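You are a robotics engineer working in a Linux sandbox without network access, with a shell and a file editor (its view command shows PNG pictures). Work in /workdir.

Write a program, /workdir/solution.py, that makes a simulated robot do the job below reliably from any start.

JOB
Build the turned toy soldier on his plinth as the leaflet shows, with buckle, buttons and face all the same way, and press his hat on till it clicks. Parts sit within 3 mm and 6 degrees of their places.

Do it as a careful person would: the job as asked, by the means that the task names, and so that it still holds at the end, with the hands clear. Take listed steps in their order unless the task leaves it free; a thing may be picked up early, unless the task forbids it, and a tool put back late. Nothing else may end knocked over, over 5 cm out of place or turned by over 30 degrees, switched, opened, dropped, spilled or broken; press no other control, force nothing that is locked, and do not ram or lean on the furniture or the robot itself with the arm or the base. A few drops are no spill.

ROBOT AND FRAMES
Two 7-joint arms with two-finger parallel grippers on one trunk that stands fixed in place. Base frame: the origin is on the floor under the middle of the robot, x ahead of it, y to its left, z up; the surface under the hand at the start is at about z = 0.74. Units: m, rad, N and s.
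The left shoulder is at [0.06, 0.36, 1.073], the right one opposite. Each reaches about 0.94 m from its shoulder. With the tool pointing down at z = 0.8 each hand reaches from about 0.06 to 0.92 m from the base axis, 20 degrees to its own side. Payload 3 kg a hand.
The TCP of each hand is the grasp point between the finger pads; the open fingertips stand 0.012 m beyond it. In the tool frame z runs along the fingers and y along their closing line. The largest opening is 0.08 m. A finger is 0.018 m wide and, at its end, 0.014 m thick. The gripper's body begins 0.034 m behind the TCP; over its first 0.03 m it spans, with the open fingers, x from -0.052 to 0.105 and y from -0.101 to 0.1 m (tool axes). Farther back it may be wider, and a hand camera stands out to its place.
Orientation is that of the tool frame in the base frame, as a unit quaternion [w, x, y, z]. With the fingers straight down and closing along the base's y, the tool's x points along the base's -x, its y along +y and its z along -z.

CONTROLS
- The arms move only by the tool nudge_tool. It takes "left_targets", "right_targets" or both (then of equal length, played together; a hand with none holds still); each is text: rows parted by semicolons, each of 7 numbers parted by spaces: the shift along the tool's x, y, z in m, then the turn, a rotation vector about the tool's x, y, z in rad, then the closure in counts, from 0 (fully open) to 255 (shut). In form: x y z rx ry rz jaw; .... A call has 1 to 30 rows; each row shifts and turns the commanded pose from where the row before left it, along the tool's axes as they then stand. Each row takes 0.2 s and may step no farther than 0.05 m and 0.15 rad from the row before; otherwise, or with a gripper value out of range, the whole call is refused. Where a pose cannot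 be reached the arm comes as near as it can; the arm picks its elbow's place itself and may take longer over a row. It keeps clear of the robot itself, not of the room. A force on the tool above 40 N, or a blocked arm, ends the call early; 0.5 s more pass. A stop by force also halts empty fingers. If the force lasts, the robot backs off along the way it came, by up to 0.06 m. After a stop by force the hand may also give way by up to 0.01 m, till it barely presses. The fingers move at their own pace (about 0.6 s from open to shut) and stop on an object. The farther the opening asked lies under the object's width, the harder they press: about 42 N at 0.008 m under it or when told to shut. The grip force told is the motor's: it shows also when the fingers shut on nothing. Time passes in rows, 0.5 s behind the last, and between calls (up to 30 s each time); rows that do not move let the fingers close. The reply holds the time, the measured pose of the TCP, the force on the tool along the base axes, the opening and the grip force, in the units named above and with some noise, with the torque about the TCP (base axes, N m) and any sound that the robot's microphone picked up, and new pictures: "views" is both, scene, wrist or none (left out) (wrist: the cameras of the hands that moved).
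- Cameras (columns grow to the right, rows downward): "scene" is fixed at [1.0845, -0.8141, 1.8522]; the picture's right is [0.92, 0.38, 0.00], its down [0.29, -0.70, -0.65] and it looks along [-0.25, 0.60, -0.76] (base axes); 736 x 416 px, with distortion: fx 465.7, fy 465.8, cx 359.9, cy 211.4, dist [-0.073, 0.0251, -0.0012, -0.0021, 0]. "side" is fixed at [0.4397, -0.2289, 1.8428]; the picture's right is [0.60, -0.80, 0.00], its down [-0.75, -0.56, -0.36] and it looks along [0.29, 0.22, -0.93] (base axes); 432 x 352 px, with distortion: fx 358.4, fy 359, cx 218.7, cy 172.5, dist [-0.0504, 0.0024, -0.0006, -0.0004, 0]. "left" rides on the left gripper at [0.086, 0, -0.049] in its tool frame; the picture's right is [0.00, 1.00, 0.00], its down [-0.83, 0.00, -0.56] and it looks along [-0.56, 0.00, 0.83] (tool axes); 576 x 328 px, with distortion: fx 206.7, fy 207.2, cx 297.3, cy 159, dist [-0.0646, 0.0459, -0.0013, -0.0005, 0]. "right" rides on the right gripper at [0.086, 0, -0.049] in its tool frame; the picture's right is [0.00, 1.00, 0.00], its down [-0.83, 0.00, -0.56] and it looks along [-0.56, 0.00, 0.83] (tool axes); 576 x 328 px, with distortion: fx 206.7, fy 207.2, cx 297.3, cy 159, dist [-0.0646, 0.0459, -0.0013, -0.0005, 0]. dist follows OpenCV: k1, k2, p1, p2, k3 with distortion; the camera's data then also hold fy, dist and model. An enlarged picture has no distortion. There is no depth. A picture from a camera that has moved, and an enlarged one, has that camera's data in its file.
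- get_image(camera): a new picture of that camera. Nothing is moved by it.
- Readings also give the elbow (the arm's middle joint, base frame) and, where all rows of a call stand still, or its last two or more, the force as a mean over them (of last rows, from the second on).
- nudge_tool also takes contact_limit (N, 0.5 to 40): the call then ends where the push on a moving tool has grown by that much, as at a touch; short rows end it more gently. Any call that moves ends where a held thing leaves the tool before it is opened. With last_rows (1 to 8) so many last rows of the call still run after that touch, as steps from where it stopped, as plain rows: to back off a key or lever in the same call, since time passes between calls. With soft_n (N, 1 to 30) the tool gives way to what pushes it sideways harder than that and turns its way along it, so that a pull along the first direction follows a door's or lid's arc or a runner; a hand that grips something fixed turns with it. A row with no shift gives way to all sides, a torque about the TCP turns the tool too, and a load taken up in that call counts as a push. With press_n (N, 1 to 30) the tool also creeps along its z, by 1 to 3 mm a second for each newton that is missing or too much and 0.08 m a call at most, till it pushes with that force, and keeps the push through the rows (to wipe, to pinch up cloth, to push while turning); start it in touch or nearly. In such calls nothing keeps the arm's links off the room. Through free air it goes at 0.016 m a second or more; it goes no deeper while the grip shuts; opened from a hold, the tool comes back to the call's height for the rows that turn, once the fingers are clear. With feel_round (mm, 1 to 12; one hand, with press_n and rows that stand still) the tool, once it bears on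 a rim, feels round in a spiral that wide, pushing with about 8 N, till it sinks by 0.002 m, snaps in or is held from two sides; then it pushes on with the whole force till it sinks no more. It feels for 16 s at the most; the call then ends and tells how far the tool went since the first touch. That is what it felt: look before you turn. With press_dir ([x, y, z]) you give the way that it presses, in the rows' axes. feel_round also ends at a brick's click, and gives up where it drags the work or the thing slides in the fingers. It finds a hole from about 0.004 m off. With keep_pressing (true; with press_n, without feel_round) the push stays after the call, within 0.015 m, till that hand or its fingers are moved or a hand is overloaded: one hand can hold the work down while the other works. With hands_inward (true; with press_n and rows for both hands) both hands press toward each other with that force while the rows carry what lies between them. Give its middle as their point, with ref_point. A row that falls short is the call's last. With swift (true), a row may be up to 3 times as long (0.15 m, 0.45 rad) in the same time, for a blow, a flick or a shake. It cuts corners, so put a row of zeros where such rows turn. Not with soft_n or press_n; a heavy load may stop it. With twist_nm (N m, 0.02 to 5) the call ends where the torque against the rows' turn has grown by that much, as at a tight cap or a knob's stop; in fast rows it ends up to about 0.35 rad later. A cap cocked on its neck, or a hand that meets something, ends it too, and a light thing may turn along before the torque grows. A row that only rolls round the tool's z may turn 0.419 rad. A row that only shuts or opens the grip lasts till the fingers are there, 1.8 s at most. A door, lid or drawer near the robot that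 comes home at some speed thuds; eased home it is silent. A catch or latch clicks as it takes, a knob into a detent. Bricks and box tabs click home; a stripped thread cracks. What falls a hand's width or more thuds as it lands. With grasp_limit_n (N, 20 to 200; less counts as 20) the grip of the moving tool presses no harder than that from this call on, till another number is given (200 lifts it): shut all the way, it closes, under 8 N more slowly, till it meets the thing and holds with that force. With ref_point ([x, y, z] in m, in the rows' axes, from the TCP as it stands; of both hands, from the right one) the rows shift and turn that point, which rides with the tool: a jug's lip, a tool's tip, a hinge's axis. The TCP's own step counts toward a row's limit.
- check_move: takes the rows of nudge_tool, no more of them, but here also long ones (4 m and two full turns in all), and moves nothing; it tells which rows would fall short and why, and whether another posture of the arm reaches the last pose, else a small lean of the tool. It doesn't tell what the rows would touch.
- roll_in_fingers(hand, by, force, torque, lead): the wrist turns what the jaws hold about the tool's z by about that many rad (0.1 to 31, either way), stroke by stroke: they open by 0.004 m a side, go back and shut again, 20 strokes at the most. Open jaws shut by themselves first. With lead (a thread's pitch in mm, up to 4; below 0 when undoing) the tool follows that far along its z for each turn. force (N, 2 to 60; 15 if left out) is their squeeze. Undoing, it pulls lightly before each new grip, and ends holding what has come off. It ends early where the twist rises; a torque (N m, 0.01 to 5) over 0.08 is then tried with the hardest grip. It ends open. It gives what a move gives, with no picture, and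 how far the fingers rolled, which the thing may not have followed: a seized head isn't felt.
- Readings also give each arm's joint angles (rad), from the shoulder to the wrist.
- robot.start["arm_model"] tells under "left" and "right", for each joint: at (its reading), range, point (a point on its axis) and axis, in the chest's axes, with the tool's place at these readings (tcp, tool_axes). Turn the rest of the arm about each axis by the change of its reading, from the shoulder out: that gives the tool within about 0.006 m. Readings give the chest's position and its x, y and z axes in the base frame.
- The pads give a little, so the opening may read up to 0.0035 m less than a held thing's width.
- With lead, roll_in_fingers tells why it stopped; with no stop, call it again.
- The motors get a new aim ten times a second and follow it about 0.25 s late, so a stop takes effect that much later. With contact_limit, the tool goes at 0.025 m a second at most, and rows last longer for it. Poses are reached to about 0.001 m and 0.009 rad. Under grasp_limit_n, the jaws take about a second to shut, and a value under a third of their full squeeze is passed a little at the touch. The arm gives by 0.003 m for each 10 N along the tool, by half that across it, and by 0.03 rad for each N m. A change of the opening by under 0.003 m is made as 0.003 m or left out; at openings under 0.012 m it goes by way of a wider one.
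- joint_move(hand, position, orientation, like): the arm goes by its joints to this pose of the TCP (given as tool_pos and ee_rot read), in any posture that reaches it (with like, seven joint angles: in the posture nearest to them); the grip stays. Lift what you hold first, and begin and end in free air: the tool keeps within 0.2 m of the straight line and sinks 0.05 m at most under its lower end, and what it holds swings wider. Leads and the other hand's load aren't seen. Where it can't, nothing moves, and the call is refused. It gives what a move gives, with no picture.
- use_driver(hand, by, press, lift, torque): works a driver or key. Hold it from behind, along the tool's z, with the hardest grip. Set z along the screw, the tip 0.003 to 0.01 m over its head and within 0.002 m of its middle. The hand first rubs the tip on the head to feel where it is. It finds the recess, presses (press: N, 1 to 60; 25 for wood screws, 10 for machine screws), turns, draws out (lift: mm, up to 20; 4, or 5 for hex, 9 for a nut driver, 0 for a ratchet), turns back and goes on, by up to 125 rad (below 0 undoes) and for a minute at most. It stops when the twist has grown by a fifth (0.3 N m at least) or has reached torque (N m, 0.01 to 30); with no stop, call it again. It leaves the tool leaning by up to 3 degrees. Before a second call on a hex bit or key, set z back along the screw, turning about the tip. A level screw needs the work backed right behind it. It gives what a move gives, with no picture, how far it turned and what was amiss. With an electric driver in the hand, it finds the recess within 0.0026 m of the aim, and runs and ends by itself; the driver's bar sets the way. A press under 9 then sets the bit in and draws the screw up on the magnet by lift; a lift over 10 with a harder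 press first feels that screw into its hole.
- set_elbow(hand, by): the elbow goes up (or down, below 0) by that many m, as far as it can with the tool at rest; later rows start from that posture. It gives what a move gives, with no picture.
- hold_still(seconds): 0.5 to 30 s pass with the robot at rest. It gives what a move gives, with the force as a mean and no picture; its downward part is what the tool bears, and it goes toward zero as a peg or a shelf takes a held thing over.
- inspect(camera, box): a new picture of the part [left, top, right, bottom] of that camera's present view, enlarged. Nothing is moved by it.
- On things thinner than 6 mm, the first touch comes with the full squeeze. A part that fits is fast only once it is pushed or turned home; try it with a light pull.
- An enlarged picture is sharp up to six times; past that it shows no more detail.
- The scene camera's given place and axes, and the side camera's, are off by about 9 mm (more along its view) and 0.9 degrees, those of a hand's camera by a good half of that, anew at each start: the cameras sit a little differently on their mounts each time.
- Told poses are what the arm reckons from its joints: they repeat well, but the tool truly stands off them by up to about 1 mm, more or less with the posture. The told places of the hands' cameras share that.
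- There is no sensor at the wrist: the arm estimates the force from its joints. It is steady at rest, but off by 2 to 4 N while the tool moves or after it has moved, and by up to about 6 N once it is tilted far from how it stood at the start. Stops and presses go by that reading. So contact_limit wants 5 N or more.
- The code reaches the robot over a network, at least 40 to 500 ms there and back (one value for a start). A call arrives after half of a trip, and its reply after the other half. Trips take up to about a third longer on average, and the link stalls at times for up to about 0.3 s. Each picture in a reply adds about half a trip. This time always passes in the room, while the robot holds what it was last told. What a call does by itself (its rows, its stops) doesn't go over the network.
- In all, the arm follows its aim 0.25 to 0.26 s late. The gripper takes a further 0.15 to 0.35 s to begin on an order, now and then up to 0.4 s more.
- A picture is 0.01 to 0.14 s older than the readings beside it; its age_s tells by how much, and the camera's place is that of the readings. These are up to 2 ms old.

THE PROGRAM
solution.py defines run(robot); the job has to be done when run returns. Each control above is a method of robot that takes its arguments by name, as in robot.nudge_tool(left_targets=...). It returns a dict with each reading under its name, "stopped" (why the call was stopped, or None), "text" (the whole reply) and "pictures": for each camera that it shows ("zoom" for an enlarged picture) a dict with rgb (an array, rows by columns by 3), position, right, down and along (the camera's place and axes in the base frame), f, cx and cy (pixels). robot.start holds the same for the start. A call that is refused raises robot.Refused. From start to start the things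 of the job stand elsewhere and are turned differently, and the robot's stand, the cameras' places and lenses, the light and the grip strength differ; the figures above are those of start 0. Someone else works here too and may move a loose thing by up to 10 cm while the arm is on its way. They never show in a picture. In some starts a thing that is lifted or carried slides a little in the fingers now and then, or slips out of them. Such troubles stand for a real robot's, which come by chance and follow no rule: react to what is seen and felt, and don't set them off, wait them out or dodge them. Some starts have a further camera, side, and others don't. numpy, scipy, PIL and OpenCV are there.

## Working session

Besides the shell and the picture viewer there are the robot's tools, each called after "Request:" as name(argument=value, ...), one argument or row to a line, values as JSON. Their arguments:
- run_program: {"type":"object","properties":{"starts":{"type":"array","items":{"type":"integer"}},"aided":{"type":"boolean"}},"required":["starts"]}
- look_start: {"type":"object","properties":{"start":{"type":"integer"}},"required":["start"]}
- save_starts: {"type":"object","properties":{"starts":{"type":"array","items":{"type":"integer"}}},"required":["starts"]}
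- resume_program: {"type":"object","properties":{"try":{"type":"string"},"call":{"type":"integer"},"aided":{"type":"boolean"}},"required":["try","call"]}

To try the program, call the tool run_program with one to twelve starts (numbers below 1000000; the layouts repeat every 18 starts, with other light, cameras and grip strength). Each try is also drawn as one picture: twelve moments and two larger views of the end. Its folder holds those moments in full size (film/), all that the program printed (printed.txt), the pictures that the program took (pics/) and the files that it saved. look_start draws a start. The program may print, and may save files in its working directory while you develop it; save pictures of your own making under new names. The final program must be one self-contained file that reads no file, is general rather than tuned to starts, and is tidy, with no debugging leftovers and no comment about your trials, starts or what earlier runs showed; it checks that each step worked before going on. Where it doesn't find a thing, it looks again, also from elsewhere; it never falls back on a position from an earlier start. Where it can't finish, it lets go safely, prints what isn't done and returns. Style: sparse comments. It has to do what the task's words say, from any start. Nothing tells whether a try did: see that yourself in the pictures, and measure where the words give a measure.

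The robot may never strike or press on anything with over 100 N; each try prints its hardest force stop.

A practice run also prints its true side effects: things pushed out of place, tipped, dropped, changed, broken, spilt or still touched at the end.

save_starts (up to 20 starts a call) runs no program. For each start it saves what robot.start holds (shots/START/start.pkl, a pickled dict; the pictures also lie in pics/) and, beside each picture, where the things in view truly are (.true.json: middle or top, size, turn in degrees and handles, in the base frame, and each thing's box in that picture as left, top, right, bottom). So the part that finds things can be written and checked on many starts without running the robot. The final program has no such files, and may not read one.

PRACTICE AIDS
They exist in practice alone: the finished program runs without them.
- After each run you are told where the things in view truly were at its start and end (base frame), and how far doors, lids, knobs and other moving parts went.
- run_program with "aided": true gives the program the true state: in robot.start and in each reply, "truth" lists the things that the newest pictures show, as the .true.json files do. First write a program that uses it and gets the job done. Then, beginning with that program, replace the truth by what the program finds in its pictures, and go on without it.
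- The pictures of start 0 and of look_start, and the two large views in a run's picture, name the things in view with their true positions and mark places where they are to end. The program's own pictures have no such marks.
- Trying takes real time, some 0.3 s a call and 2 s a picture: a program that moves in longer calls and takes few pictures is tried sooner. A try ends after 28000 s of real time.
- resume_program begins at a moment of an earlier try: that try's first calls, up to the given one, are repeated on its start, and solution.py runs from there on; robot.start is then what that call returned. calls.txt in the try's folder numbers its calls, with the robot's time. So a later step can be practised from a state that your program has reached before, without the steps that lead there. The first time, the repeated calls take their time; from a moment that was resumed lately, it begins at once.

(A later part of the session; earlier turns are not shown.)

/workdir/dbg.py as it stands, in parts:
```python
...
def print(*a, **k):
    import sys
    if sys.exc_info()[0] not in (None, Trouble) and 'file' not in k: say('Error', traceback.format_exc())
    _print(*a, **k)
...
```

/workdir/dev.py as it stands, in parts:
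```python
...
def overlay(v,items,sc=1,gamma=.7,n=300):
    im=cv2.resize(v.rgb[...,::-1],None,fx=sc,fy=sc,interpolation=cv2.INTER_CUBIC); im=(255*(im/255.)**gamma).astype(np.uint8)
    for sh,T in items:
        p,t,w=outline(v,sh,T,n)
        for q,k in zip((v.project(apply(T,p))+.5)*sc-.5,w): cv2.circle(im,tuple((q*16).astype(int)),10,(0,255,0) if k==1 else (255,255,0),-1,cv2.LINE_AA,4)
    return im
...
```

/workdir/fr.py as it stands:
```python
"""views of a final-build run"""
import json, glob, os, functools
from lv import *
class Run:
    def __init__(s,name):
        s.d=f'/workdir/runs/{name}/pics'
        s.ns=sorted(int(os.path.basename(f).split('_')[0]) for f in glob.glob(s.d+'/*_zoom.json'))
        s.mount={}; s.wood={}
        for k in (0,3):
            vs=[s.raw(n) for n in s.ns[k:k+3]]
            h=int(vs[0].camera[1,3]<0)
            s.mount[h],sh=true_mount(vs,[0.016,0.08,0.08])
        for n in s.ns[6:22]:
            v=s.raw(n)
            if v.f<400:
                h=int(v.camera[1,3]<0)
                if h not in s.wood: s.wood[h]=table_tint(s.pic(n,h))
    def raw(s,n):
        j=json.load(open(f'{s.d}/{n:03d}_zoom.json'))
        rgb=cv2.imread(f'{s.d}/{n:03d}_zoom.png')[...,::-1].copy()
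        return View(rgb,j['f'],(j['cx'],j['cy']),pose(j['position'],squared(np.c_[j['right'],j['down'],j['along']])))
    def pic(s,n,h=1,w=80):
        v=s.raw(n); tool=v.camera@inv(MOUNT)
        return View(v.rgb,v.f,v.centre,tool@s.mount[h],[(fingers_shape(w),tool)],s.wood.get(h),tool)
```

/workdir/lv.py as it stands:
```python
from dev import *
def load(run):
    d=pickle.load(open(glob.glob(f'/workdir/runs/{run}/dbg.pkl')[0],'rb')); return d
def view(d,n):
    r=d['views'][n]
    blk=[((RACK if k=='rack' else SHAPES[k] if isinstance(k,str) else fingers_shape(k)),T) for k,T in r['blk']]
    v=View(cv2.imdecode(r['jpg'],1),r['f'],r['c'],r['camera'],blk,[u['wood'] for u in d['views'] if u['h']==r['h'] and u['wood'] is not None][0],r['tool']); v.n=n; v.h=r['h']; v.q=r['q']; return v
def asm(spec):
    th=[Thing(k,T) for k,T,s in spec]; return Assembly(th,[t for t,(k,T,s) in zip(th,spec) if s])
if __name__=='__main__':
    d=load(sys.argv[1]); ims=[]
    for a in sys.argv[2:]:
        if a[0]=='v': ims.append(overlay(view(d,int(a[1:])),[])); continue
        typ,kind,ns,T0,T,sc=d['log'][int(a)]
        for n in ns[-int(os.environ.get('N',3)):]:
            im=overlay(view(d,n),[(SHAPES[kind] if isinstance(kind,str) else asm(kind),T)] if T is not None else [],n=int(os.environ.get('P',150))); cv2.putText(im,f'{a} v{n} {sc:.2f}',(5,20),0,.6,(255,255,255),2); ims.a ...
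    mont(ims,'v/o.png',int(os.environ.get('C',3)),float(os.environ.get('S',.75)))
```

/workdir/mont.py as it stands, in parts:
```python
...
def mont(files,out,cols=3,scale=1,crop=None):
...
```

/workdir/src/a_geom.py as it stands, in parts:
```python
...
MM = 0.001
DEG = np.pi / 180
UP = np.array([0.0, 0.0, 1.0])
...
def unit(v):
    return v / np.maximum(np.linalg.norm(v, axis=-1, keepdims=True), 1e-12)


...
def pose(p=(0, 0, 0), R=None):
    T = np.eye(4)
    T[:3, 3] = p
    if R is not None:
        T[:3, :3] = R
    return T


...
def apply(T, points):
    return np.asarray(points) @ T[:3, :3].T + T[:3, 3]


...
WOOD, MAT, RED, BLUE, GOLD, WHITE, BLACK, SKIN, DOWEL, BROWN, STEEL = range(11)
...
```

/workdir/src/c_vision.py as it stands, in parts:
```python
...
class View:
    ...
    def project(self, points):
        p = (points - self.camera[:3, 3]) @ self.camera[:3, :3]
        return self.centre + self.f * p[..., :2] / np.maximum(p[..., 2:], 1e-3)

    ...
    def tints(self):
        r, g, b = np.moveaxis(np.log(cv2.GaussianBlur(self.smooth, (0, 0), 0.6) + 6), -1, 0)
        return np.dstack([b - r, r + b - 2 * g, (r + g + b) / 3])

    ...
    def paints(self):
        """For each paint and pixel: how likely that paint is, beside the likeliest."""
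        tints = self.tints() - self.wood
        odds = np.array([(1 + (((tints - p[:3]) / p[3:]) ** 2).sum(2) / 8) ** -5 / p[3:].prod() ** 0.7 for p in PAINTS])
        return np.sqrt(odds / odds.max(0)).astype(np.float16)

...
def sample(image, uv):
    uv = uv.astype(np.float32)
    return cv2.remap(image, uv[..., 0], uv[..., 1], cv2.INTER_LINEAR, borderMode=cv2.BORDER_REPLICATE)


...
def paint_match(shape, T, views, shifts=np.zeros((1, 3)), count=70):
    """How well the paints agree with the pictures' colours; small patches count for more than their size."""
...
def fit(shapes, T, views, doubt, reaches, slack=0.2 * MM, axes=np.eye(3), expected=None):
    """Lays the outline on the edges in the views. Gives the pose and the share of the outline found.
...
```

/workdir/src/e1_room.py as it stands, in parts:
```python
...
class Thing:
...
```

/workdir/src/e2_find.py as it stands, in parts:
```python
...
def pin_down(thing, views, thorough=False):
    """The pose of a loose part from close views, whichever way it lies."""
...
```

View /workdir/v/o.png

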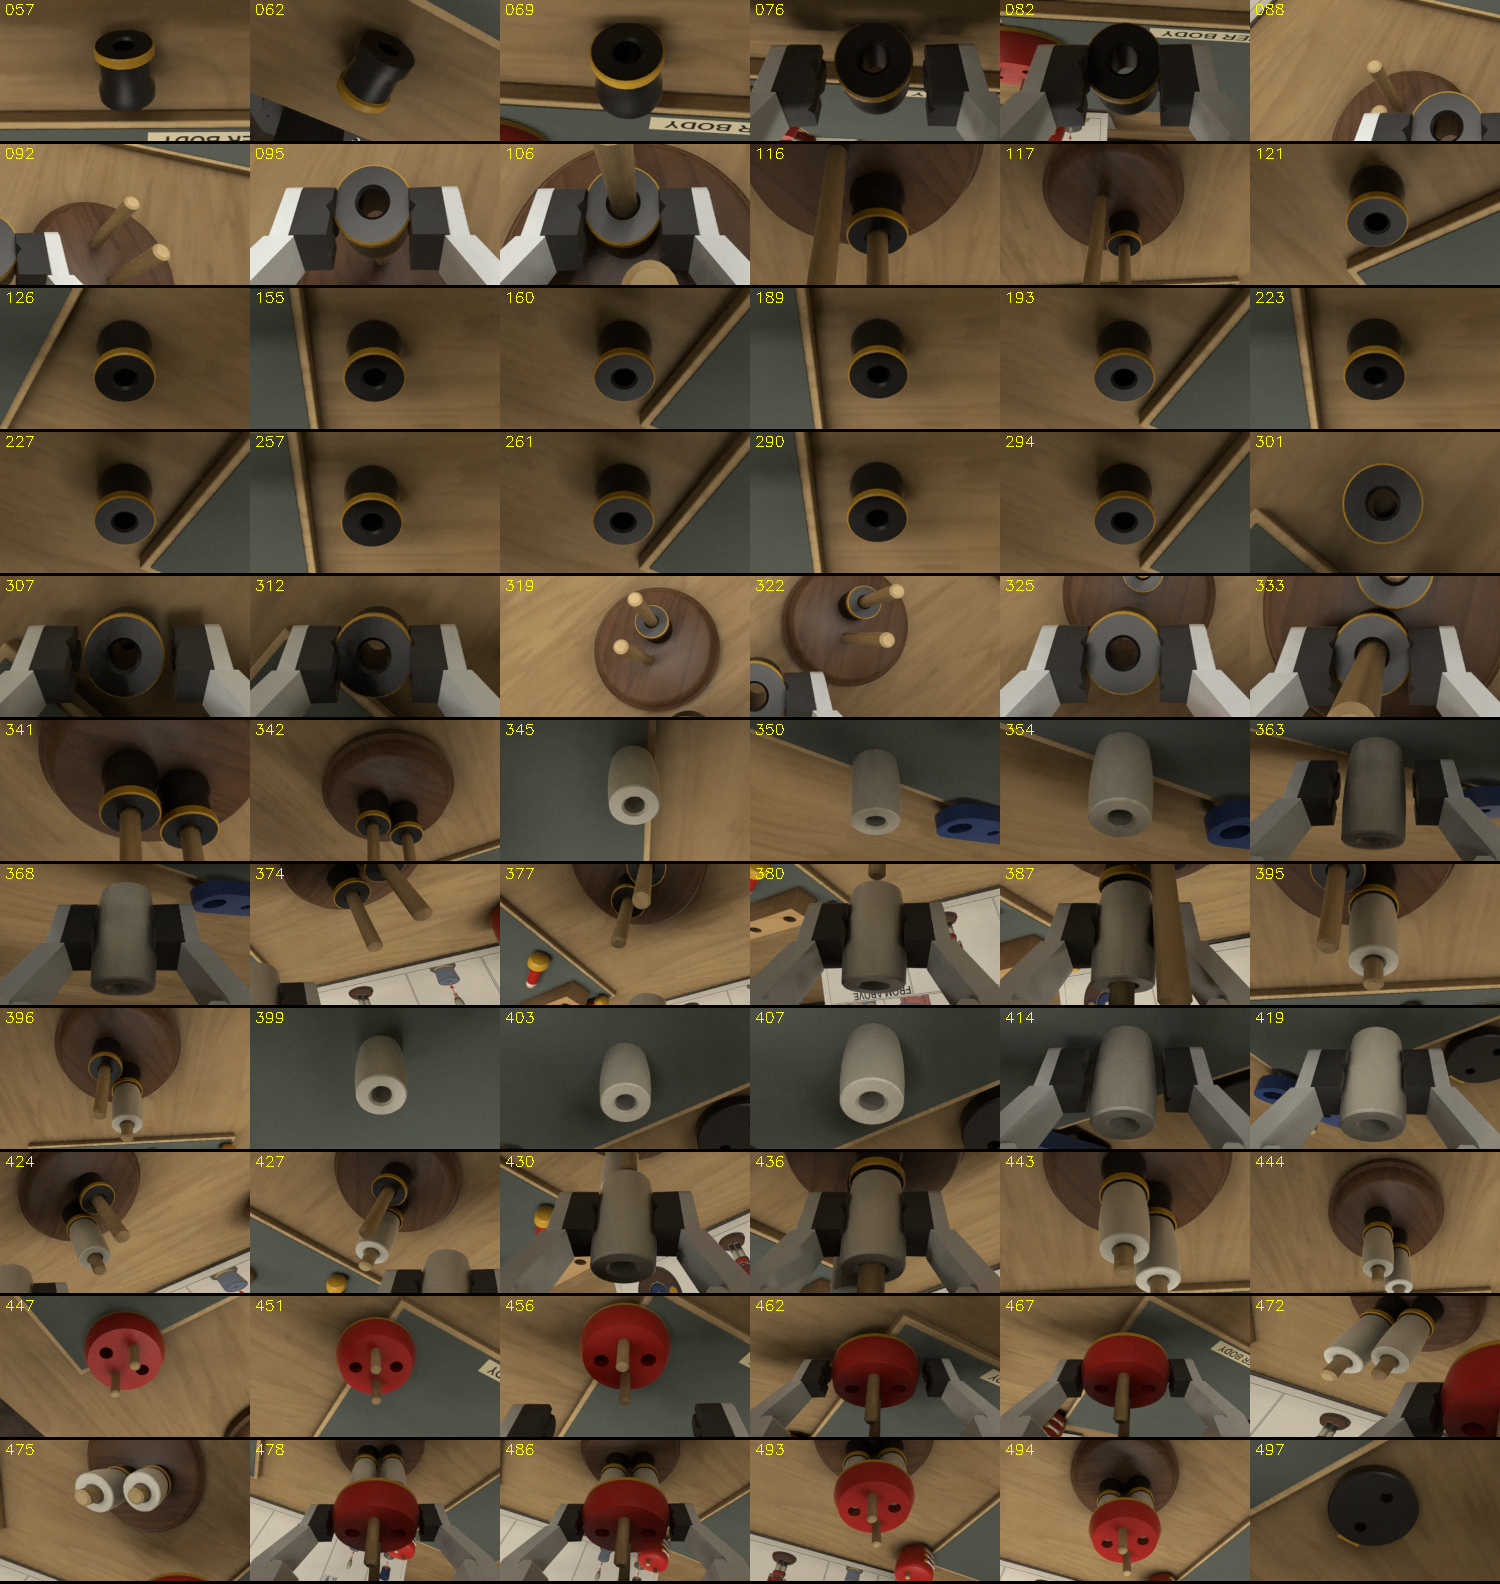

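```bash
cd /workdir && cat src/c_vision.py
```

```text
# ---------------------------------------------------------------- pictures

class View:
    """An undistorted picture, its camera's pose, and the things known to stand in the way."""

    def __init__(self, rgb, f, centre, camera, blockers=(), wood=None, tool=None):
        self.rgb, self.f, self.centre, self.camera = rgb, f, np.array(centre), camera
        self.blockers, self.wood, self.tool = list(blockers), wood, tool
        self.smooth = cv2.GaussianBlur(rgb.astype(np.float32), (0, 0), 0.7)
        self.fields = {}

    def behind(self, things):
        """The same view with these things in the way as well."""
        return View(self.rgb, self.f, self.centre, self.camera, self.blockers + [(t.shape, t.T) for t in things], self.wood)

    def project(self, points):
        p = (points - self.camera[:3, 3]) @ self.camera[:3, :3]
        return self.centre + self.f * p[..., :2] / np.maximum(p[..., 2:], 1e-3)

    def scale(self, point):
        """Pixels for each metre at the point."""
        return self.f / max((point - self.camera[:3, 3]) @ self.camera[:3, 2], 0.02)

    def slopes(self, points, normal):
        """How fast each point's image moves along its normal as the point moves."""
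        p = (points - self.camera[:3, 3]) @ self.camera[:3, :3]
        return self.f / p[:, 2:] * np.c_[normal, -(normal * p[:, :2]).sum(1) / p[:, 2]] @ self.camera[:3, :3].T

    def tints(self):
        r, g, b = np.moveaxis(np.log(cv2.GaussianBlur(self.smooth, (0, 0), 0.6) + 6), -1, 0)
        return np.dstack([b - r, r + b - 2 * g, (r + g + b) / 3])

    @cached_property
    def paints(self):
        """For each paint and pixel: how likely that paint is, beside the likeliest."""
        tints = self.tints() - self.wood
        odds = np.array([(1 + (((tints - p[:3]) / p[3:]) ** 2).sum(2) / 8) ** -5 / p[3:].prod() ** 0.7 for p in PAINTS])
        return np.sqrt(odds / odds.max(0)).astype(np.float16)

    def edge_field(self, tolerance):
        """For eight directions: how clear an edge lies within so many pixels."""
        if tolerance not in self.fields:
            dx, dy = (cv2.Sobel(self.smooth, -1, k, 1 - k) / 8 for k in (1, 0))
            angles = np.arange(8) * np.pi / 8
            strength = np.array([contrast(dx * np.cos(a) + dy * np.sin(a), self.smooth) for a in angles], np.float32)
            clear = strength ** 2 / (1 + strength ** 2) * (strength > 0.9 * strength.max(0))
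            disc = cv2.getStructuringElement(cv2.MORPH_ELLIPSE, (2 * tolerance + 1,) * 2)
            field = np.array([cv2.GaussianBlur(cv2.dilate(c, disc), (0, 0), 0.5 * tolerance) for c in clear])
            field[:, (0, -1)] = field[:, :, (0, -1)] = 0.3
            self.fields[tolerance] = field.astype(np.float16)
        return self.fields[tolerance]

    def inside(self, uv, margin=2):
        h, w = self.rgb.shape[:2]
        return (uv[..., 0] > margin) & (uv[..., 0] < w - 1 - margin) & (uv[..., 1] > margin) & (uv[..., 1] < h - 1 - margin)


def contrast(change, colour):
    """A change of colour, measured by the faintest that counts as an edge."""
    grey = change.mean(-1)
    return np.sqrt(grey ** 2 + 2 * ((change - grey[..., None]) ** 2).sum(-1)) / (0.03 * colour.mean(-1) + 1.5)


def sample(image, uv):
    uv = uv.astype(np.float32)
    return cv2.remap(image, uv[..., 0], uv[..., 1], cv2.INTER_LINEAR, borderMode=cv2.BORDER_REPLICATE)


def hidden(points, eye, shape, T, margin):
    """Which points the shape at T hides from the eye."""
    back = inv(T)
    points, eye = apply(back, points), apply(back, eye)
    way = unit(eye - points)
    along = ((shape.middle - points) * way).sum(1)
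    room = (shape.size + 0.002) ** 2 - ((shape.middle - points) ** 2).sum(1) + along ** 2
    half = np.sqrt(np.maximum(room, 0))
    t, end = np.maximum(along - half, 0.8 * MM), np.minimum(along + half, np.linalg.norm(eye - points, axis=1))
    live, out = np.flatnonzero((room > 0) & (t < end)), np.zeros(len(points), bool)
    for _ in range(40):
        if not len(live):
            break
        d = shape.distance(points[live] + way[live] * t[live, None])
        out[live[d < margin]] = True
        t[live] += np.maximum(0.8 * d, 0.3 * MM + 0.08 * np.minimum(t[live], 0.015))
        live = live[(d >= margin) & (t[live] < end[live])]
    return out


def visible(view, shape, T, points, margin=0.6 * MM):
    world, eye = apply(T, points), view.camera[:3, 3]
    keep = np.flatnonzero(view.inside(view.project(world)))
    for other, at, gap in [(shape, T, -0.12 * MM)] + [(s, at, margin) for s, at in view.blockers]:
        keep = keep[~hidden(world[keep], eye, other, at, gap)]
    return keep


def outline(view, shape, T, count=None):
    """Points on the edges that the view should show, so many or one for each millimetre: place, direction and weight."""
    e = shape.edges
    to_eye = unit(apply(inv(T), view.camera[:3, 3]) - (e[:, :3] + e[:, 3:6]) / 2)
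    a, b = (e[:, 6:9] * to_eye).sum(1), (e[:, 9:12] * to_eye).sum(1)
    weight = np.where(a * b < 0, 1.0, e[:, 12] * (a > 0))
    k = np.flatnonzero(weight)
    length = np.linalg.norm(np.cross(e[k, 3:6] - e[k, :3], to_eye[k]), axis=1)
    total = np.cumsum(length)
    count = count or int(total[-1] / MM) + 1
    at = (np.arange(count) + 0.5) / count * total[-1]
    i = np.searchsorted(total, at)
    k, s = k[i], ((total[i] - at) / length[i])[:, None]
    points = e[k, :3] * s + e[k, 3:6] * (1 - s)
    keep = visible(view, shape, T, points)
    return points[keep], unit(e[k, 3:6] - e[k, :3])[keep], weight[k][keep]


def across(view, T, points, ways):
    world = apply(T, points)
    uv = view.project(world)
    t = unit(view.project(world + 1e-4 * ways @ T[:3, :3].T) - uv)
    return uv, np.c_[-t[:, 1], t[:, 0]]


def find_edges(view, uv, normal, reach):
    """The offset along each normal to the likeliest edge, and how clear that edge is."""
    step = 0.5 if reach < 6 else 1.0
    s = np.arange(-np.ceil(reach / step) - 2, np.ceil(reach / step) + 3) * step
    line = uv[:, None] + s[None, :, None] * normal[:, None]
    side = normal[:, None, ::-1] * [1.2, -1.2]
    colour = (sample(view.smooth, line - side) + sample(view.smooth, line) + sample(view.smooth, line + side)) / 3
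    change = (colour[:, 2:] - colour[:, :-2]) / (2 * step)
    g = contrast(change, np.zeros(3))
    mid, strength = g[:, 1:-1], contrast(change[:, 1:-1], colour[:, 2:-2])
    clear = strength ** 2 / (1 + strength ** 2)
    peak = (mid >= g[:, :-2]) & (mid > g[:, 2:])
    score = peak * clear * strength ** 0.25 * np.exp(-(s[2:-2] / reach) ** 2)
    rows, k = np.arange(len(uv)), score.argmax(1)
    lo, top, hi = g[rows, k], g[rows, k + 1], g[rows, k + 2]
    offset = s[k + 2] + step * np.clip((lo - hi) / (2 * np.minimum(lo - 2 * top + hi, -1e-6)), -1, 1)
    return offset, clear[rows, k] * peak[rows, k]


def pick_out(layers, layer, uv):
    u, v = np.moveaxis(np.round(uv).astype(int), -1, 0)
    return layers[layer, v.clip(0, layers.shape[1] - 1), u.clip(0, layers.shape[2] - 1)]


def edges_found(shapes, T, views, shifts, tolerance, count=None):
    """How much of the outline lies on the pictures' edges after each of the shifts, and how much there is of it."""
    found, wanted = np.zeros(len(shifts)), 1e-9
    for shape, view in zip(shapes, views):
        points, ways, weight = outline(view, shape, T, count)
        if len(points):
            normal = across(view, T, points, ways)[1]
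            layer = np.round(np.arctan2(normal[:, 1], normal[:, 0]) * 8 / np.pi).astype(int) % 8
            field = view.edge_field(max(1, round(tolerance * view.scale(apply(T, shape.middle)))))
            found += pick_out(field, layer, view.project(apply(T, points) + shifts[:, None])) @ weight
            wanted += weight.sum()
    return found, wanted


def edge_match(shapes, T, views, shifts, tolerance, count=90):
    return np.divide(*edges_found(shapes, T, views, shifts, tolerance, count))


def paint_match(shape, T, views, shifts=np.zeros((1, 3)), count=70):
    """How well the paints agree with the pictures' colours; small patches count for more than their size."""
    found, wanted = np.zeros(len(shifts)), 1e-9
    spots, paint = shape.spots, shape.spots[:, 7].astype(int)
    for view in views:
        facing = (spots[:, 3:6] * unit(apply(inv(T), view.camera[:3, 3]) - spots[:, :3])).sum(1)
        area = spots[:, 6] * facing * (facing > 0.25)
        total = np.cumsum(area / (np.bincount(paint, area)[paint] + 2e-5) ** 0.4)
        k = np.searchsorted(total, (np.arange(count) + 0.5) / count * total[-1])
        k = k[visible(view, shape, T, spots[k, :3])]
        found += pick_out(view.paints, paint[k], view.project(apply(T, spots[k, :3]) + shifts[:, None])).sum(1, float)
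        wanted += len(k)
    return found / wanted


def lattice(extent, step):
    axes = [np.arange(-(n := int(e / s + 0.5)), n + 1) * s for e, s in zip(extent, np.broadcast_to(step, 3))]
    return np.stack(np.meshgrid(*axes), -1).reshape(-1, 3)


def fit(shapes, T, views, doubt, reaches, slack=0.2 * MM, axes=np.eye(3), expected=None):
    """Lays the outline on the edges in the views. Gives the pose and the share of the outline found.

    The doubt is that of the expected place and turn along the axes; each view may be off by the slack."""
    expected, middle = T if expected is None else expected, shapes[0].middle
    frame = np.kron(np.eye(2), axes)
    firmness = frame @ np.diag(np.asarray(doubt, float) ** -2) @ frame.T
    nudges, share = np.zeros((len(views), 3)), 0.0
    for reach in reaches:
        seen, found, wanted = [], 0.0, 1e-9
        for k, (shape, view) in enumerate(zip(shapes, views)):
            at, scale = shifted(T, nudges[k]), view.scale(apply(T, middle))
            points, ways, weight = outline(view, shape, at, 300 if len(shape.edges) < 3000 else 800)
            if len(points) > 10:
                uv, normal = across(view, at, points, ways)
                offset, clear = find_edges(view, uv, normal, max(reach * scale, 1.5))
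                noise = np.hypot(0.4, 0.05 * MM * scale)
                seen.append((k, points, uv + offset[:, None] * normal, normal, 0.15 * weight * clear / noise ** 2,
                             max(reach * scale / 3, noise)))
                found += (weight * clear) @ (abs(offset) < max(1.0, 0.2 * MM * scale))
                wanted += weight.sum()
        share = found / wanted
        for _ in range(4):
            pivot = apply(T, middle)
            H = np.eye(6 + nudges.size) / slack ** 2
            H[:6, :6] = firmness
            b = H @ np.r_[apply(expected, middle) - pivot, rotvec(expected[:3, :3] @ T[:3, :3].T), -nudges.ravel()]
            for k, points, target, normal, weight, spread_px in seen:
                world = apply(T, points)
                miss = ((target - views[k].project(world + nudges[k])) * normal).sum(1)
                g = views[k].slopes(world, normal)
                J, w = np.c_[g, np.cross(world - pivot, g), g], weight / (1 + (miss / spread_px) ** 2) ** 2
                rows = np.r_[:6, 6 + 3 * k:9 + 3 * k]
                H[np.ix_(rows, rows)] += J.T @ (J * w[:, None])
                b[rows] += J.T @ (w * miss)
            x = np.linalg.solve(H, b)
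            T = pose(pivot + x[:3], rot(x[3:6])) @ pose(-pivot) @ T
            nudges += x[6:].reshape(-1, 3)
    return T, share


class FingerLines:
    middle, size = np.zeros(3), 0.0

    def __init__(self, width):
        ends = np.concatenate([(FINGER_EDGES + np.tile([0, width / 2, 0], 2)) * np.tile([1, s, 1], 2) for s in SIDES])
        self.edges = np.c_[ends, np.tile([*-MOUNT[:3, 2], *-MOUNT[:3, 2], 1], (len(ends), 1))]

    def distance(self, points):
        return np.ones(len(points))


def true_mount(views, widths):
    """Where the camera truly sits on the hand, from views of the fingers at several openings."""
    views = [View(v.rgb, v.f, v.centre, np.eye(4)) for v in views]
    lines, told = [FingerLines(w) for w in widths], inv(MOUNT)
    shifts = lattice((0.015, 0.015, 0.028), (0.0013, 0.0013, 0.002))
    T = shifted(told, shifts[edge_match(lines, told, views, shifts, 0.8 * MM).argmax()])
    T, share = fit(lines, T, views, [0.02] * 3 + [0.015] * 3, np.array([2, 1.5, 1, 0.6, 0.4, 0.3, 0.3]) * MM, 0.02 * MM)
    return inv(T), share
```

```bash
cd /workdir && cat src/e2_find.py; head -30 dev.py
```

```text
# ---------------------------------------------------------------- finding things

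def table_tint(view):
    tints = view.tints()
    uv = view.project(lattice((0.2, 0.5, 0), 0.005) + (0.73, 0, TABLE))
    tints = sample(tints, uv[view.inside(uv)][None])[0]
    return np.median(tints[tints[:, 0] < np.percentile(tints[:, 0], 30) + 0.15], axis=0)


def chart(views, paint, points):
    """How likely the paint is at each of a grid of points."""
    total, count = np.zeros(points.shape[:2]), np.zeros(points.shape[:2])
    for view in views:
        uv = view.project(points)
        shown = view.inside(uv)
        total += shown * pick_out(view.paints, paint, uv)
        count += shown
    return total / np.maximum(count, 1)


def plan_grid(z, step, x=(0.5, 1.02), y=(-0.72, 0.8)):
    X, Y = np.meshgrid(np.arange(*x, step), np.arange(*y, step), indexing="ij")
    return np.dstack([X, Y, np.full(X.shape, z)])


def find_top(views):
    """The outline of the table's top, which ends at a wall on the left."""
    grid = plan_grid(TABLE, 0.004, (0.44, 1.04), (-0.9, 0.9))
    wood = (chart(views, WOOD, grid) + chart(views, MAT, grid) > 0.6).astype(np.uint8)
    wood = cv2.morphologyEx(cv2.morphologyEx(wood, cv2.MORPH_CLOSE, np.ones((3, 3))), cv2.MORPH_OPEN, np.ones((7, 7)))
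    patches = cv2.findContours(wood, cv2.RETR_EXTERNAL, cv2.CHAIN_APPROX_SIMPLE)[0]
    j, i = cv2.convexHull(max(patches, key=cv2.contourArea))[:, 0].T
    return grid[i, j, :2]


def within(corners, points):
    """How far inside the convex outline the points lie."""
    sides = unit(np.roll(corners, -1, 0) - corners) @ [[0, 1], [-1, 0]]
    sides *= np.sign(((corners.mean(0) - corners) * sides).sum(1))[:, None]
    return (points[..., :2] @ sides.T - (corners * sides).sum(1)).min(-1)


def find_leaflet(views):
    shape, best = SHAPES["leaflet"], (0, None)
    shifts = lattice((0.06, 0.35, 0), (0.004, 0.006, 1))
    for yaw in np.arange(-12, 13, 3) * DEG:
        T = pose((0.94, 0, TABLE), rot_z(yaw))
        score = edge_match([shape] * len(views), T, views, shifts, 4 * MM) * paint_match(shape, T, views, shifts)
        best = max(best, (score.max(), shifted(T, shifts[score.argmax()])), key=lambda b: b[0])
    T, share = fit([shape] * len(views), best[1], views, [0.01, 0.01, 0.001, 0.003, 0.003, 0.05], np.array([8, 5, 3, 2]) * MM)
    return Thing("leaflet", T, share, berth=0.012)


def find_boards(views):
    grid = plan_grid(TABLE + 0.009, 0.002)
    mat = cv2.morphologyEx((chart(views, MAT, grid) > 0.5).astype(np.uint8), cv2.MORPH_OPEN, np.ones((5, 5)))
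    boards = []
    for contour in sorted(cv2.findContours(mat, cv2.RETR_EXTERNAL, cv2.CHAIN_APPROX_SIMPLE)[0], key=cv2.contourArea)[::-1]:
        (j, i), sides, angle = cv2.minAreaRect(contour)
        if not 0.2 < min(sides) * 0.002 <= max(sides) * 0.002 < 0.33:
            continue
        tries = []
        for kind, quarter in [("body board", 0), ("body board", 1)] + [("head board", k) for k in range(4)]:
            shapes = [SHAPES[kind]] * len(views)
            T = pose((*grid[int(i), int(j), :2], TABLE), rot_z(quarter * np.pi / 2 - angle * DEG))
            shifts = lattice((0.016, 0.016, 0), 0.002)
            T = shifted(T, shifts[edge_match(shapes, T, views, shifts, 2.5 * MM).argmax()])
            T, share = fit(shapes, T, views, [0.01, 0.01, 0.0005, 0.001, 0.001, 0.05], np.array([5, 3, 2, 1.5]) * MM)
            tries.append(Thing(kind, T, share * paint_match(SHAPES[kind], T, views, count=200)[0], berth=0.0))
        boards.append(max(tries, key=lambda t: t.score))
    return boards


def refitted(thing, views):
    """The board or leaflet at the place nearby where its outline agrees best with the views."""
    flat, shapes = thing.kind in FLAT, [thing.shape] * len(views)
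    shifts = lattice((0.016 * flat, 0.016 * flat, 0), 0.002)
    T = shifted(thing.T, shifts[edge_match(shapes, thing.T, views, shifts, 1.5 * MM, 400).argmax()])
    doubt = [0.01, 0.01, 0.0003, 0.001, 0.001 if flat else 0.02, 0.05]
    T, share = fit(shapes, T, views, doubt, np.array([6, 4, 2.5, 1.5]) * MM, 1 * MM)
    return Thing(thing.kind, T, share * paint_match(thing.shape, T, views, count=200)[0], berth=thing.berth)


def ground_points(view, uv, z):
    rays = np.c_[(uv - view.centre) / view.f, np.ones(len(uv))] @ view.camera[:3, :3].T
    return view.camera[:3, 3] + rays * ((z - view.camera[2, 3]) / np.minimum(rays[:, 2], -0.05))[:, None]


def clues(views, paint, room, spacing, anyhow):
    """Places on the table, a little apart, where the views show a patch of the paint that nothing known explains."""
    places = []
    for view in views:
        size = max(3, int(0.005 * view.scale(ground_points(view, view.centre[None], TABLE)[0])))
        patch = cv2.blur((view.paints[paint] > 0.9).astype(np.float32), (size, size)) > 0.85
        depth = cv2.distanceTransform(patch.astype(np.uint8), cv2.DIST_L2, 3)[::size // 2 + 1, ::size // 2 + 1]
        uv = np.argwhere(depth)[:, ::-1] * (size // 2 + 1.0)
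        points = ground_points(view, uv, TABLE - 0.01)
        keep = np.flatnonzero(within(room.top, points) > 0.008)
        known = [t for t in room.things if t.kind not in FLAT and (not anyhow or paint in t.shape.spots[:, 7])]
        for shape, T in view.blockers + [(t.shape, t.T) for t in known]:
            keep = keep[~hidden(points[keep], view.camera[:3, 3], shape, T, 4 * MM)]
        places.append(np.c_[ground_points(view, uv[keep], TABLE + 0.02), depth[depth > 0][keep] / size])
    places, chosen = np.concatenate(places), []
    while len(places):
        chosen.append(places[places[:, 3].argmax(), :3])
        places = places[np.linalg.norm(places[:, :3] - chosen[-1], axis=1) > spacing]
    return chosen


def views_of(point, radius, views, most=3):
    """The views that show the ball round the point best."""
    probes = point + radius * np.array([(0, 0, 0), (1, 0, 0), (-1, 0, 0), (0, 1, 0), (0, -1, 0), (0, 0, 1)])
    worth = []
    for view in views:
        shown = view.inside(view.project(probes))
        for shape, T in view.blockers if shown.any() else ():
            shown &= ~hidden(probes, view.camera[:3, 3], shape, T, 0.0)
        worth.append((shown.mean() > 0.6) * shown.mean() ** 2 * view.scale(point))
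    return [views[k] for k in np.argsort(worth)[::-1][:most] if worth[k] > 0.4 * max(worth)]


def rest_turns(kind, tilts, spins):
    for tilt, spin in itertools.product(tilts, spins):
        if tilt % 180 or kind == "yoke":
            yaws = np.arange(0, 180 if kind in ("leg", "yoke") and tilt <= 90 else 360, 15)
        else:
            yaws = [0]
        yield from (rot_z(yaw * DEG) @ rot_x(tilt * DEG) @ rot_z(spin * DEG) for yaw in yaws)


def resting(shape, R, place, height=TABLE):
    return pose((*(place - R @ shape.middle)[:2], height - (shape.edges[:, :3] @ R[2]).min()), R)


def likeness(shape, T, views, tolerance, shifts=np.zeros((1, 3)), count=200):
    return edge_match([shape] * len(views), T, views, shifts, tolerance, count) * paint_match(shape, T, views, shifts, count)


def evidence(kind, T, views):
    """By how many millimetres the outline of the part's features that the views show exceeds what they lack."""
    found, wanted = edges_found([SHAPES[kind].features] * len(views), T, views, np.zeros((1, 3)), 0.6 * MM)
    return 2 * found[0] - wanted


def front_shows(thing, views):
    """Whether buckle, buttons or face are seen where the thing's pose has them."""
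    front, back = (evidence(thing.kind, thing.T @ pose(R=rot_z(a)), views) for a in (0, np.pi))
    return front > max(back, 0) + 20


def best_spin(kind, T, views, close=True):
    """The part turned about its own axis to where it looks as in the pictures."""
    if not KINDS[kind].fold or kind == "yoke":
        return T
    turns = [T @ pose(R=rot_z(a * DEG)) for a in np.arange(0, 360 / KINDS[kind].fold, 3 if close else 10)]
    return max(turns, key=lambda t: evidence(kind, t, views) if close else likeness(SHAPES[kind], t, views, 1.2 * MM)[0])


def stands_out(kind, T, views):
    """The share of the part's surroundings in the views that has not its own paint."""
    same = []
    for view in views:
        uv = view.project(apply(T, SHAPES[kind].edges[:, :3]))
        hull = cv2.convexHull(uv.astype(np.float32))[:, 0]
        hull = np.r_[hull, hull[:1]]
        way = np.r_[0, np.cumsum(np.linalg.norm(np.diff(hull, axis=0), axis=1))]
        ring = np.c_[[np.interp(np.linspace(0, way[-1], 40), way, c) for c in hull.T]].T
        ring += unit(ring - ring.mean(0)) * 0.004 * view.scale(T[:3, 3])
        same.extend(pick_out(view.paints, KINDS[kind].paint, ring[view.inside(ring)]) > 0.9)
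    return 1 - np.mean(same) if same else 0.0


def search(kind, place, views, tilts, heights=None, spins=(0,)):
    """The part of that kind that agrees best with the views, near the place."""
    shape, tries = SHAPES[kind], []
    reach = 0.012 + 0.4 * shape.size
    heights = (0, 0.009, 0.017)[:2 + (kind == "brim")] if heights is None else heights
    shifts = np.concatenate([lattice((reach, reach, 0), 0.0025) + z * UP for z in heights])
    for R in rest_turns(kind, tilts, spins):
        T = resting(shape, R, place)
        score = paint_match(shape, T, views, shifts, 50)
        likely = shifts[score > max(0.4, 0.7 * score.max())]
        if len(likely):
            score = score[score > max(0.4, 0.7 * score.max())] * edge_match([shape] * len(views), T, views, likely, 2 * MM)
            tries.append((score.max(), shifted(T, likely[score.argmax()])))
    tries.sort(key=lambda t: -t[0])
    unlike = [t for t in tries if angle_between(t[1][:3, 2], tries[0][1][:3, 2]) > 0.8]
    found = [Thing(kind, None, 0.0)]
    for score, T in tries[:1] + unlike[:1]:
        if score > max(0.2, 0.6 * tries[0][0]):
            shapes, doubt = [shape] * len(views), [0.01, 0.01, 0.003, 0.1, 0.1, 0.2]
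            T = fit(shapes, T, views, doubt, np.array([4, 2.5]) * MM, 1 * MM)[0]
            T = best_spin(kind, T, views, close=False)
            T, share = fit(shapes, T, views, doubt, np.array([2.5, 1.5, 1]) * MM, 1 * MM)
            found.append(Thing(kind, T, share * paint_match(shape, T, views, count=200)[0] * stands_out(kind, T, views) ** 2))
    return max(found, key=lambda thing: thing.score)


def pin_down(thing, views, thorough=False):
    """The pose of a loose part from close views, whichever way it lies."""
    kind = KINDS[thing.kind]
    tilts = kind.tilts + (11, 22) * (kind.bands[0][2] > 30) + kind.fallen * bool(thorough or thing.T[2, 2] < 0.8)
    found = search(thing.kind, thing.middle, views, tilts, spins=range(0, 360 // kind.fold, 30) if thorough else (0,))
    tries = [Thing(thing.kind, None, 0.0)]
    for T in [thing.T] + [found.T] * (found.T is not None):
        shapes, doubt = [thing.shape] * len(views), [0.01, 0.01, 0.003, 0.1, 0.1, 0.1]
        T = fit(shapes, T, views, doubt, np.array([3, 2, 1.2]) * MM, 0.3 * MM)[0]
        T = best_spin(thing.kind, T, views)
        T, share = fit(shapes, T, views, doubt, np.array([1.5, 1, 0.6, 0.4]) * MM, 0.3 * MM)
        tries.append(Thing(thing.kind, T, share * paint_match(thing.shape, T, views, count=200)[0]))
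    best = max(tries, key=lambda t: t.score)
    if best.score < 0.5 and kind.fold and len(views) > 1 and not thorough:
        return pin_down(thing, views, True)
    return best


def still_there(thing, views):
    near = views_of(thing.middle, 0.012, views)
    return bool(near) and likeness(thing.shape, thing.T, near, 1.5 * MM, lattice((0.003, 0.003, 0.003), 0.0015)).max() > 0.35


def overlap(a, b):
    depth = min(u.shape.distance(apply(inv(u.T) @ v.T, v.shape.spots[::7, :3] * 0.8 + 0.2 * v.shape.middle)).min()
                for u, v in ((a, b), (b, a)))
    return depth < -2 * MM or np.linalg.norm((a.middle - b.middle)[:2]) < 0.01


def find_parts(views, room, wanted, fallen=False, anyhow=False):
    """Adds to the room the wanted parts that the views show, the large ones first."""
    for group in LOOKALIKES:
        seen = []
        for kind in set(group) & set(wanted):
            tilts = ANY_TILT if anyhow else KINDS[kind].tilts + fallen * KINDS[kind].fallen
            for place in clues(views, KINDS[kind].paint, room, max(0.022, SHAPES[kind].size), anyhow):
                near = views_of(place, 0.012, views)
                if near:
                    seen.append(search(kind, place, near, tilts, (0, 0.009, 0.021, 0.037) if anyhow else None))
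        for thing in sorted(seen, key=lambda t: -t.score):
            if thing.score > 0.22 and thing.kind in wanted and not any(overlap(thing, t) for t in room.things if t.kind in KINDS):
                wanted.remove(thing.kind)
                room.things.append(thing)
import pickle,sys,glob,json,os,time,re
for _f in sorted(glob.glob('/workdir/src/*.py')): exec(compile(open(_f).read(),_f,'exec'))
from mont import mont
np.set_printoptions(precision=2,suppress=True,linewidth=170)
KIND={'dowelled plinth':'plinth','boot':'boot','trouser leg':'leg','coat skirt':'skirt','belt':'belt','buttoned chest':'chest','shoulder yoke':'yoke','arm':'arm','painted head':'head','hat brim':'brim','tall hat':'hat','plume':'plume','soldier head board':'head board','soldier body board':'body board'}
def truth(s):
    seen={}
    for f in glob.glob(f'/workdir/shots/{s%18}/pics/*.true.json'):
        for t in json.load(open(f))['things']: seen[(t['name'],tuple(t['centre']))]=dict(t,kind=KIND[t['name']])
    return list(seen.values())
def truepose(t):
    R=rot_z(t['yaw']*DEG)@rot_x(t['tilt']*DEG); return pose(np.array(t['centre'])-R@[0,0,t['size'][2]/2],R)
def overlay(v,items,sc=1,gamma=.7,n=300):
    im=cv2.resize(v.rgb[...,::-1],None,fx=sc,fy=sc,interpolation=cv2.INTER_CUBIC); im=(255*(im/255.)**gamma).astype(np.uint8)
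    for sh,T in items:
        p,t,w=outline(v,sh,T,n)
        for q,k in zip((v.project(apply(T,p))+.5)*sc-.5,w): cv2.circle(im,tuple((q*16).astype(int)),10,(0,255,0) if k==1 else (255,255,0),-1,cv2.LINE_AA,4)
    return im
SURV={int(d.split('start')[-1]):d for d in glob.glob('/workdir/runs/01[12]_start*') if os.path.exists(d+'/data.pkl')}
def survey_views(s):
    L=pickle.load(open(SURV[s]+'/data.pkl','rb')); M=pickle.load(open('/workdir/mounts.pkl','rb'))[s]; out=[]
    for l in L:
        if l['tag']!='finger':
            v=View(l['rgb'],l['f'],l['c'],l['tool']@M[l['h']],[(fingers_shape(80),l['tool'])]); v.tag=l['tag']; v.h=l['h']; v.tool=l['tool']; out.append(v)
    for h in('left','right'):
        w=table_tint([v for v in out if v.h==h and v.tag=='wide'][0])
        for v in out:
            if v.h==h: v.wood=w
    return out
```

```bash
cd /workdir && cat > t186.py <<'EOF'
from fr import *
r=Run('053_start186')
print(r.wood)
th=Thing('boot',pose((0.645,0.356,0.74)))
ims=[]
for pair in ((121,126),(155,160),(189,193),(223,227),(257,261),(290,294)):
    vs=[r.pic(n,0) for n in pair]
    t=Thing('boot',th.T)
    out=[]
    for k in (1,2):
        f=pin_down(t,vs[:k]); t=Thing('boot',f.T)
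        T,share=fit([t.shape]*k,f.T,vs[:k],[0.01,0.01,0.003,0.1,0.1,0.1],np.array([0.4])*MM,0.3*MM)
        out.append((round(f.score,2),f.T[:3,3].round(4),round(np.arccos(f.T[2,2])/DEG),round(share,2),[round(paint_match(t.shape,f.T,[v],count=200)[0],2) for v in vs[:k]]))
    print(pair,out)
    ims+= [overlay(v,[(t.shape,t.T)]) for v in vs]
mont(ims[:6],'v/o.png',3,.8)
EOF
python3 t186.py
```

```text
{1: array([-0.53, -0.18,  4.52], dtype=float32), 0: array([-0.6 , -0.17,  4.64], dtype=float32)}
(121, 126) [(np.float64(0.16), array([0.65, 0.34, 0.73]), 77, np.float64(0.26), [np.float64(0.64)]), (np.float64(0.12), array([0.65, 0.37, 0.75]), 89, np.float64(0.19), [np.float64(0.61), np.float64(0.58)])]
(155, 160) [(np.float64(0.47), array([0.64, 0.36, 0.74]), 0, np.float64(0.82), [np.float64(0.58)]), (np.float64(0.22), array([0.64, 0.36, 0.74]), 0, np.float64(0.45), [np.float64(0.59), np.float64(0.32)])]
(189, 193) [(np.float64(0.46), array([0.64, 0.36, 0.74]), 0, np.float64(0.8), [np.float64(0.58)]), (np.float64(0.21), array([0.64, 0.36, 0.74]), 0, np.float64(0.46), [np.float64(0.57), np.float64(0.29)])]
(223, 227) [(np.float64(0.47), array([0.64, 0.36, 0.74]), 0, np.float64(0.83), [np.float64(0.57)]), (np.float64(0.22), array([0.64, 0.36, 0.74]), 0, np.float64(0.33), [np.float64(0.59), np.float64(0.3)])]
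(257, 261) [(np.float64(0.47), array([0.64, 0.36, 0.74]), 0, np.float64(0.84), [np.float64(0.55)]), (np.float64(0.22), array([0.64, 0.36, 0.74]), 0, np.float64(0.46), [np.float64(0.58), np.float64(0.3)])]
(290, 294) [(np.float64(0.48), array([0.64, 0.36, 0.74]), 0, np.float64(0.82), [np.float64(0.58)]), (np.float64(0.23), array([0.64, 0.36, 0.74]), 0, np.float64(0.26), [np.float64(0.59), np.float64(0.29)])]
```

```bash
cd /workdir && cat >> t186.py <<'EOF'
np.set_printoptions(precision=3)
vs=[r.pic(n,0) for n in (155,160)]
ims=[]
for v in vs:
    T,share=fit([th.shape],th.T,[v],[0.01,0.01,0.0005,0.01,0.01,0.1],np.array([3,2,1.2,1,0.6,0.4])*MM,0.3*MM)
    print('single',T[:3,3]*1000,share)
    ti=v.tints()-v.wood
    for name,p in (('top',(0,8.5,26.1)),('top2',(8.5,0,26.1)),):
        uv=v.project(apply(T,np.array(p)*MM)); print(name,sample(ti,uv[None,None])[0,0], [round(float(x),2) for x in v.paints[:,int(uv[1]),int(uv[0])]])
    e=unit(v.camera[:3,3]-T[:3,3])*(1,1,0); e=unit(e)
    for z in (4,12,18,24):
        uv=v.project(T[:3,3]+e*0.011+UP*z*MM); print(z,v.rgb[int(uv[1]),int(uv[0])],sample(ti,uv[None,None])[0,0], [round(float(x),2) for x in v.paints[:,int(uv[1]),int(uv[0])]])
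    ims+=[overlay(v,[(th.shape,T)]), cv2.cvtColor((v.paints[BLACK].astype(np.float32)*255).astype(np.uint8),cv2.COLOR_GRAY2BGR),cv2.cvtColor((v.paints[GOLD].astype(np.float32)*255).astype(np.uint8),cv2.COLOR_GRAY2BGR)]
mont(ims,'v/o.png',3,.85)
print(WOOD,MAT,RED,BLUE,GOLD,WHITE,BLACK,SKIN,DOWEL,BROWN)
EOF
python3 t186.py | tail -16
```

```text
(290, 294) [(np.float64(0.48), array([0.64, 0.36, 0.74]), 0, np.float64(0.82), [np.float64(0.58)]), (np.float64(0.23), array([0.64, 0.36, 0.74]), 0, np.float64(0.26), [np.float64(0.59), np.float64(0.29)])]
single [645.743 355.964 739.934] 0.14670958325755615
top [ 0.458  0.177 -1.258] [0.0, 0.04, 0.01, 0.09, 0.01, 0.07, 1.0, 0.03, 0.02, 0.07]
top2 [-0.001  0.011 -0.02 ] [1.0, 0.0, 0.01, 0.01, 0.03, 0.01, 0.0, 0.11, 0.43, 0.04]
4 [17 14  8] [ 0.152  0.038 -1.715] [0.29, 0.04, 0.09, 0.23, 0.18, 0.19, 0.15, 0.54, 1.0, 0.6]
12 [95 66 11] [-1.12  -0.897 -0.697] [0.0, 0.0, 0.02, 0.0, 1.0, 0.0, 0.0, 0.0, 0.0, 0.0]
18 [13 10  6] [ 0.194  0.041 -1.891] [0.26, 0.06, 0.13, 0.32, 0.21, 0.24, 0.28, 0.66, 1.0, 0.78]
24 [20 17 14] [ 0.372  0.144 -1.474] [0.0, 0.05, 0.03, 0.18, 0.04, 0.13, 1.0, 0.1, 0.08, 0.25]
single [645.025 357.171 740.046] 0.19807515740473175
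top [ 0.516  0.128 -0.76 ] [0.0, 0.1, 0.01, 0.09, 0.01, 0.14, 1.0, 0.02, 0.02, 0.05]
top2 [ 0.528  0.126 -0.688] [0.0, 0.07, 0.01, 0.11, 0.01, 0.14, 1.0, 0.02, 0.02, 0.05]
4 [9 5 2] [ 0.007  0.144 -2.144] [0.1, 0.01, 0.2, 0.3, 0.19, 0.08, 0.06, 0.42, 0.58, 1.0]
12 [8 5 1] [-0.071  0.067 -2.126] [0.42, 0.01, 0.15, 0.19, 0.22, 0.07, 0.04, 0.43, 1.0, 0.63]
18 [64 39  4] [-1.312 -0.904 -1.15 ] [0.0, 0.0, 0.05, 0.0, 1.0, 0.0, 0.0, 0.0, 0.0, 0.0]
24 [45 43 40] [ 0.503  0.125 -0.764] [0.0, 0.05, 0.01, 0.09, 0.01, 0.12, 1.0, 0.02, 0.02, 0.06]
0 1 2 3 4 5 6 7 8 9
```

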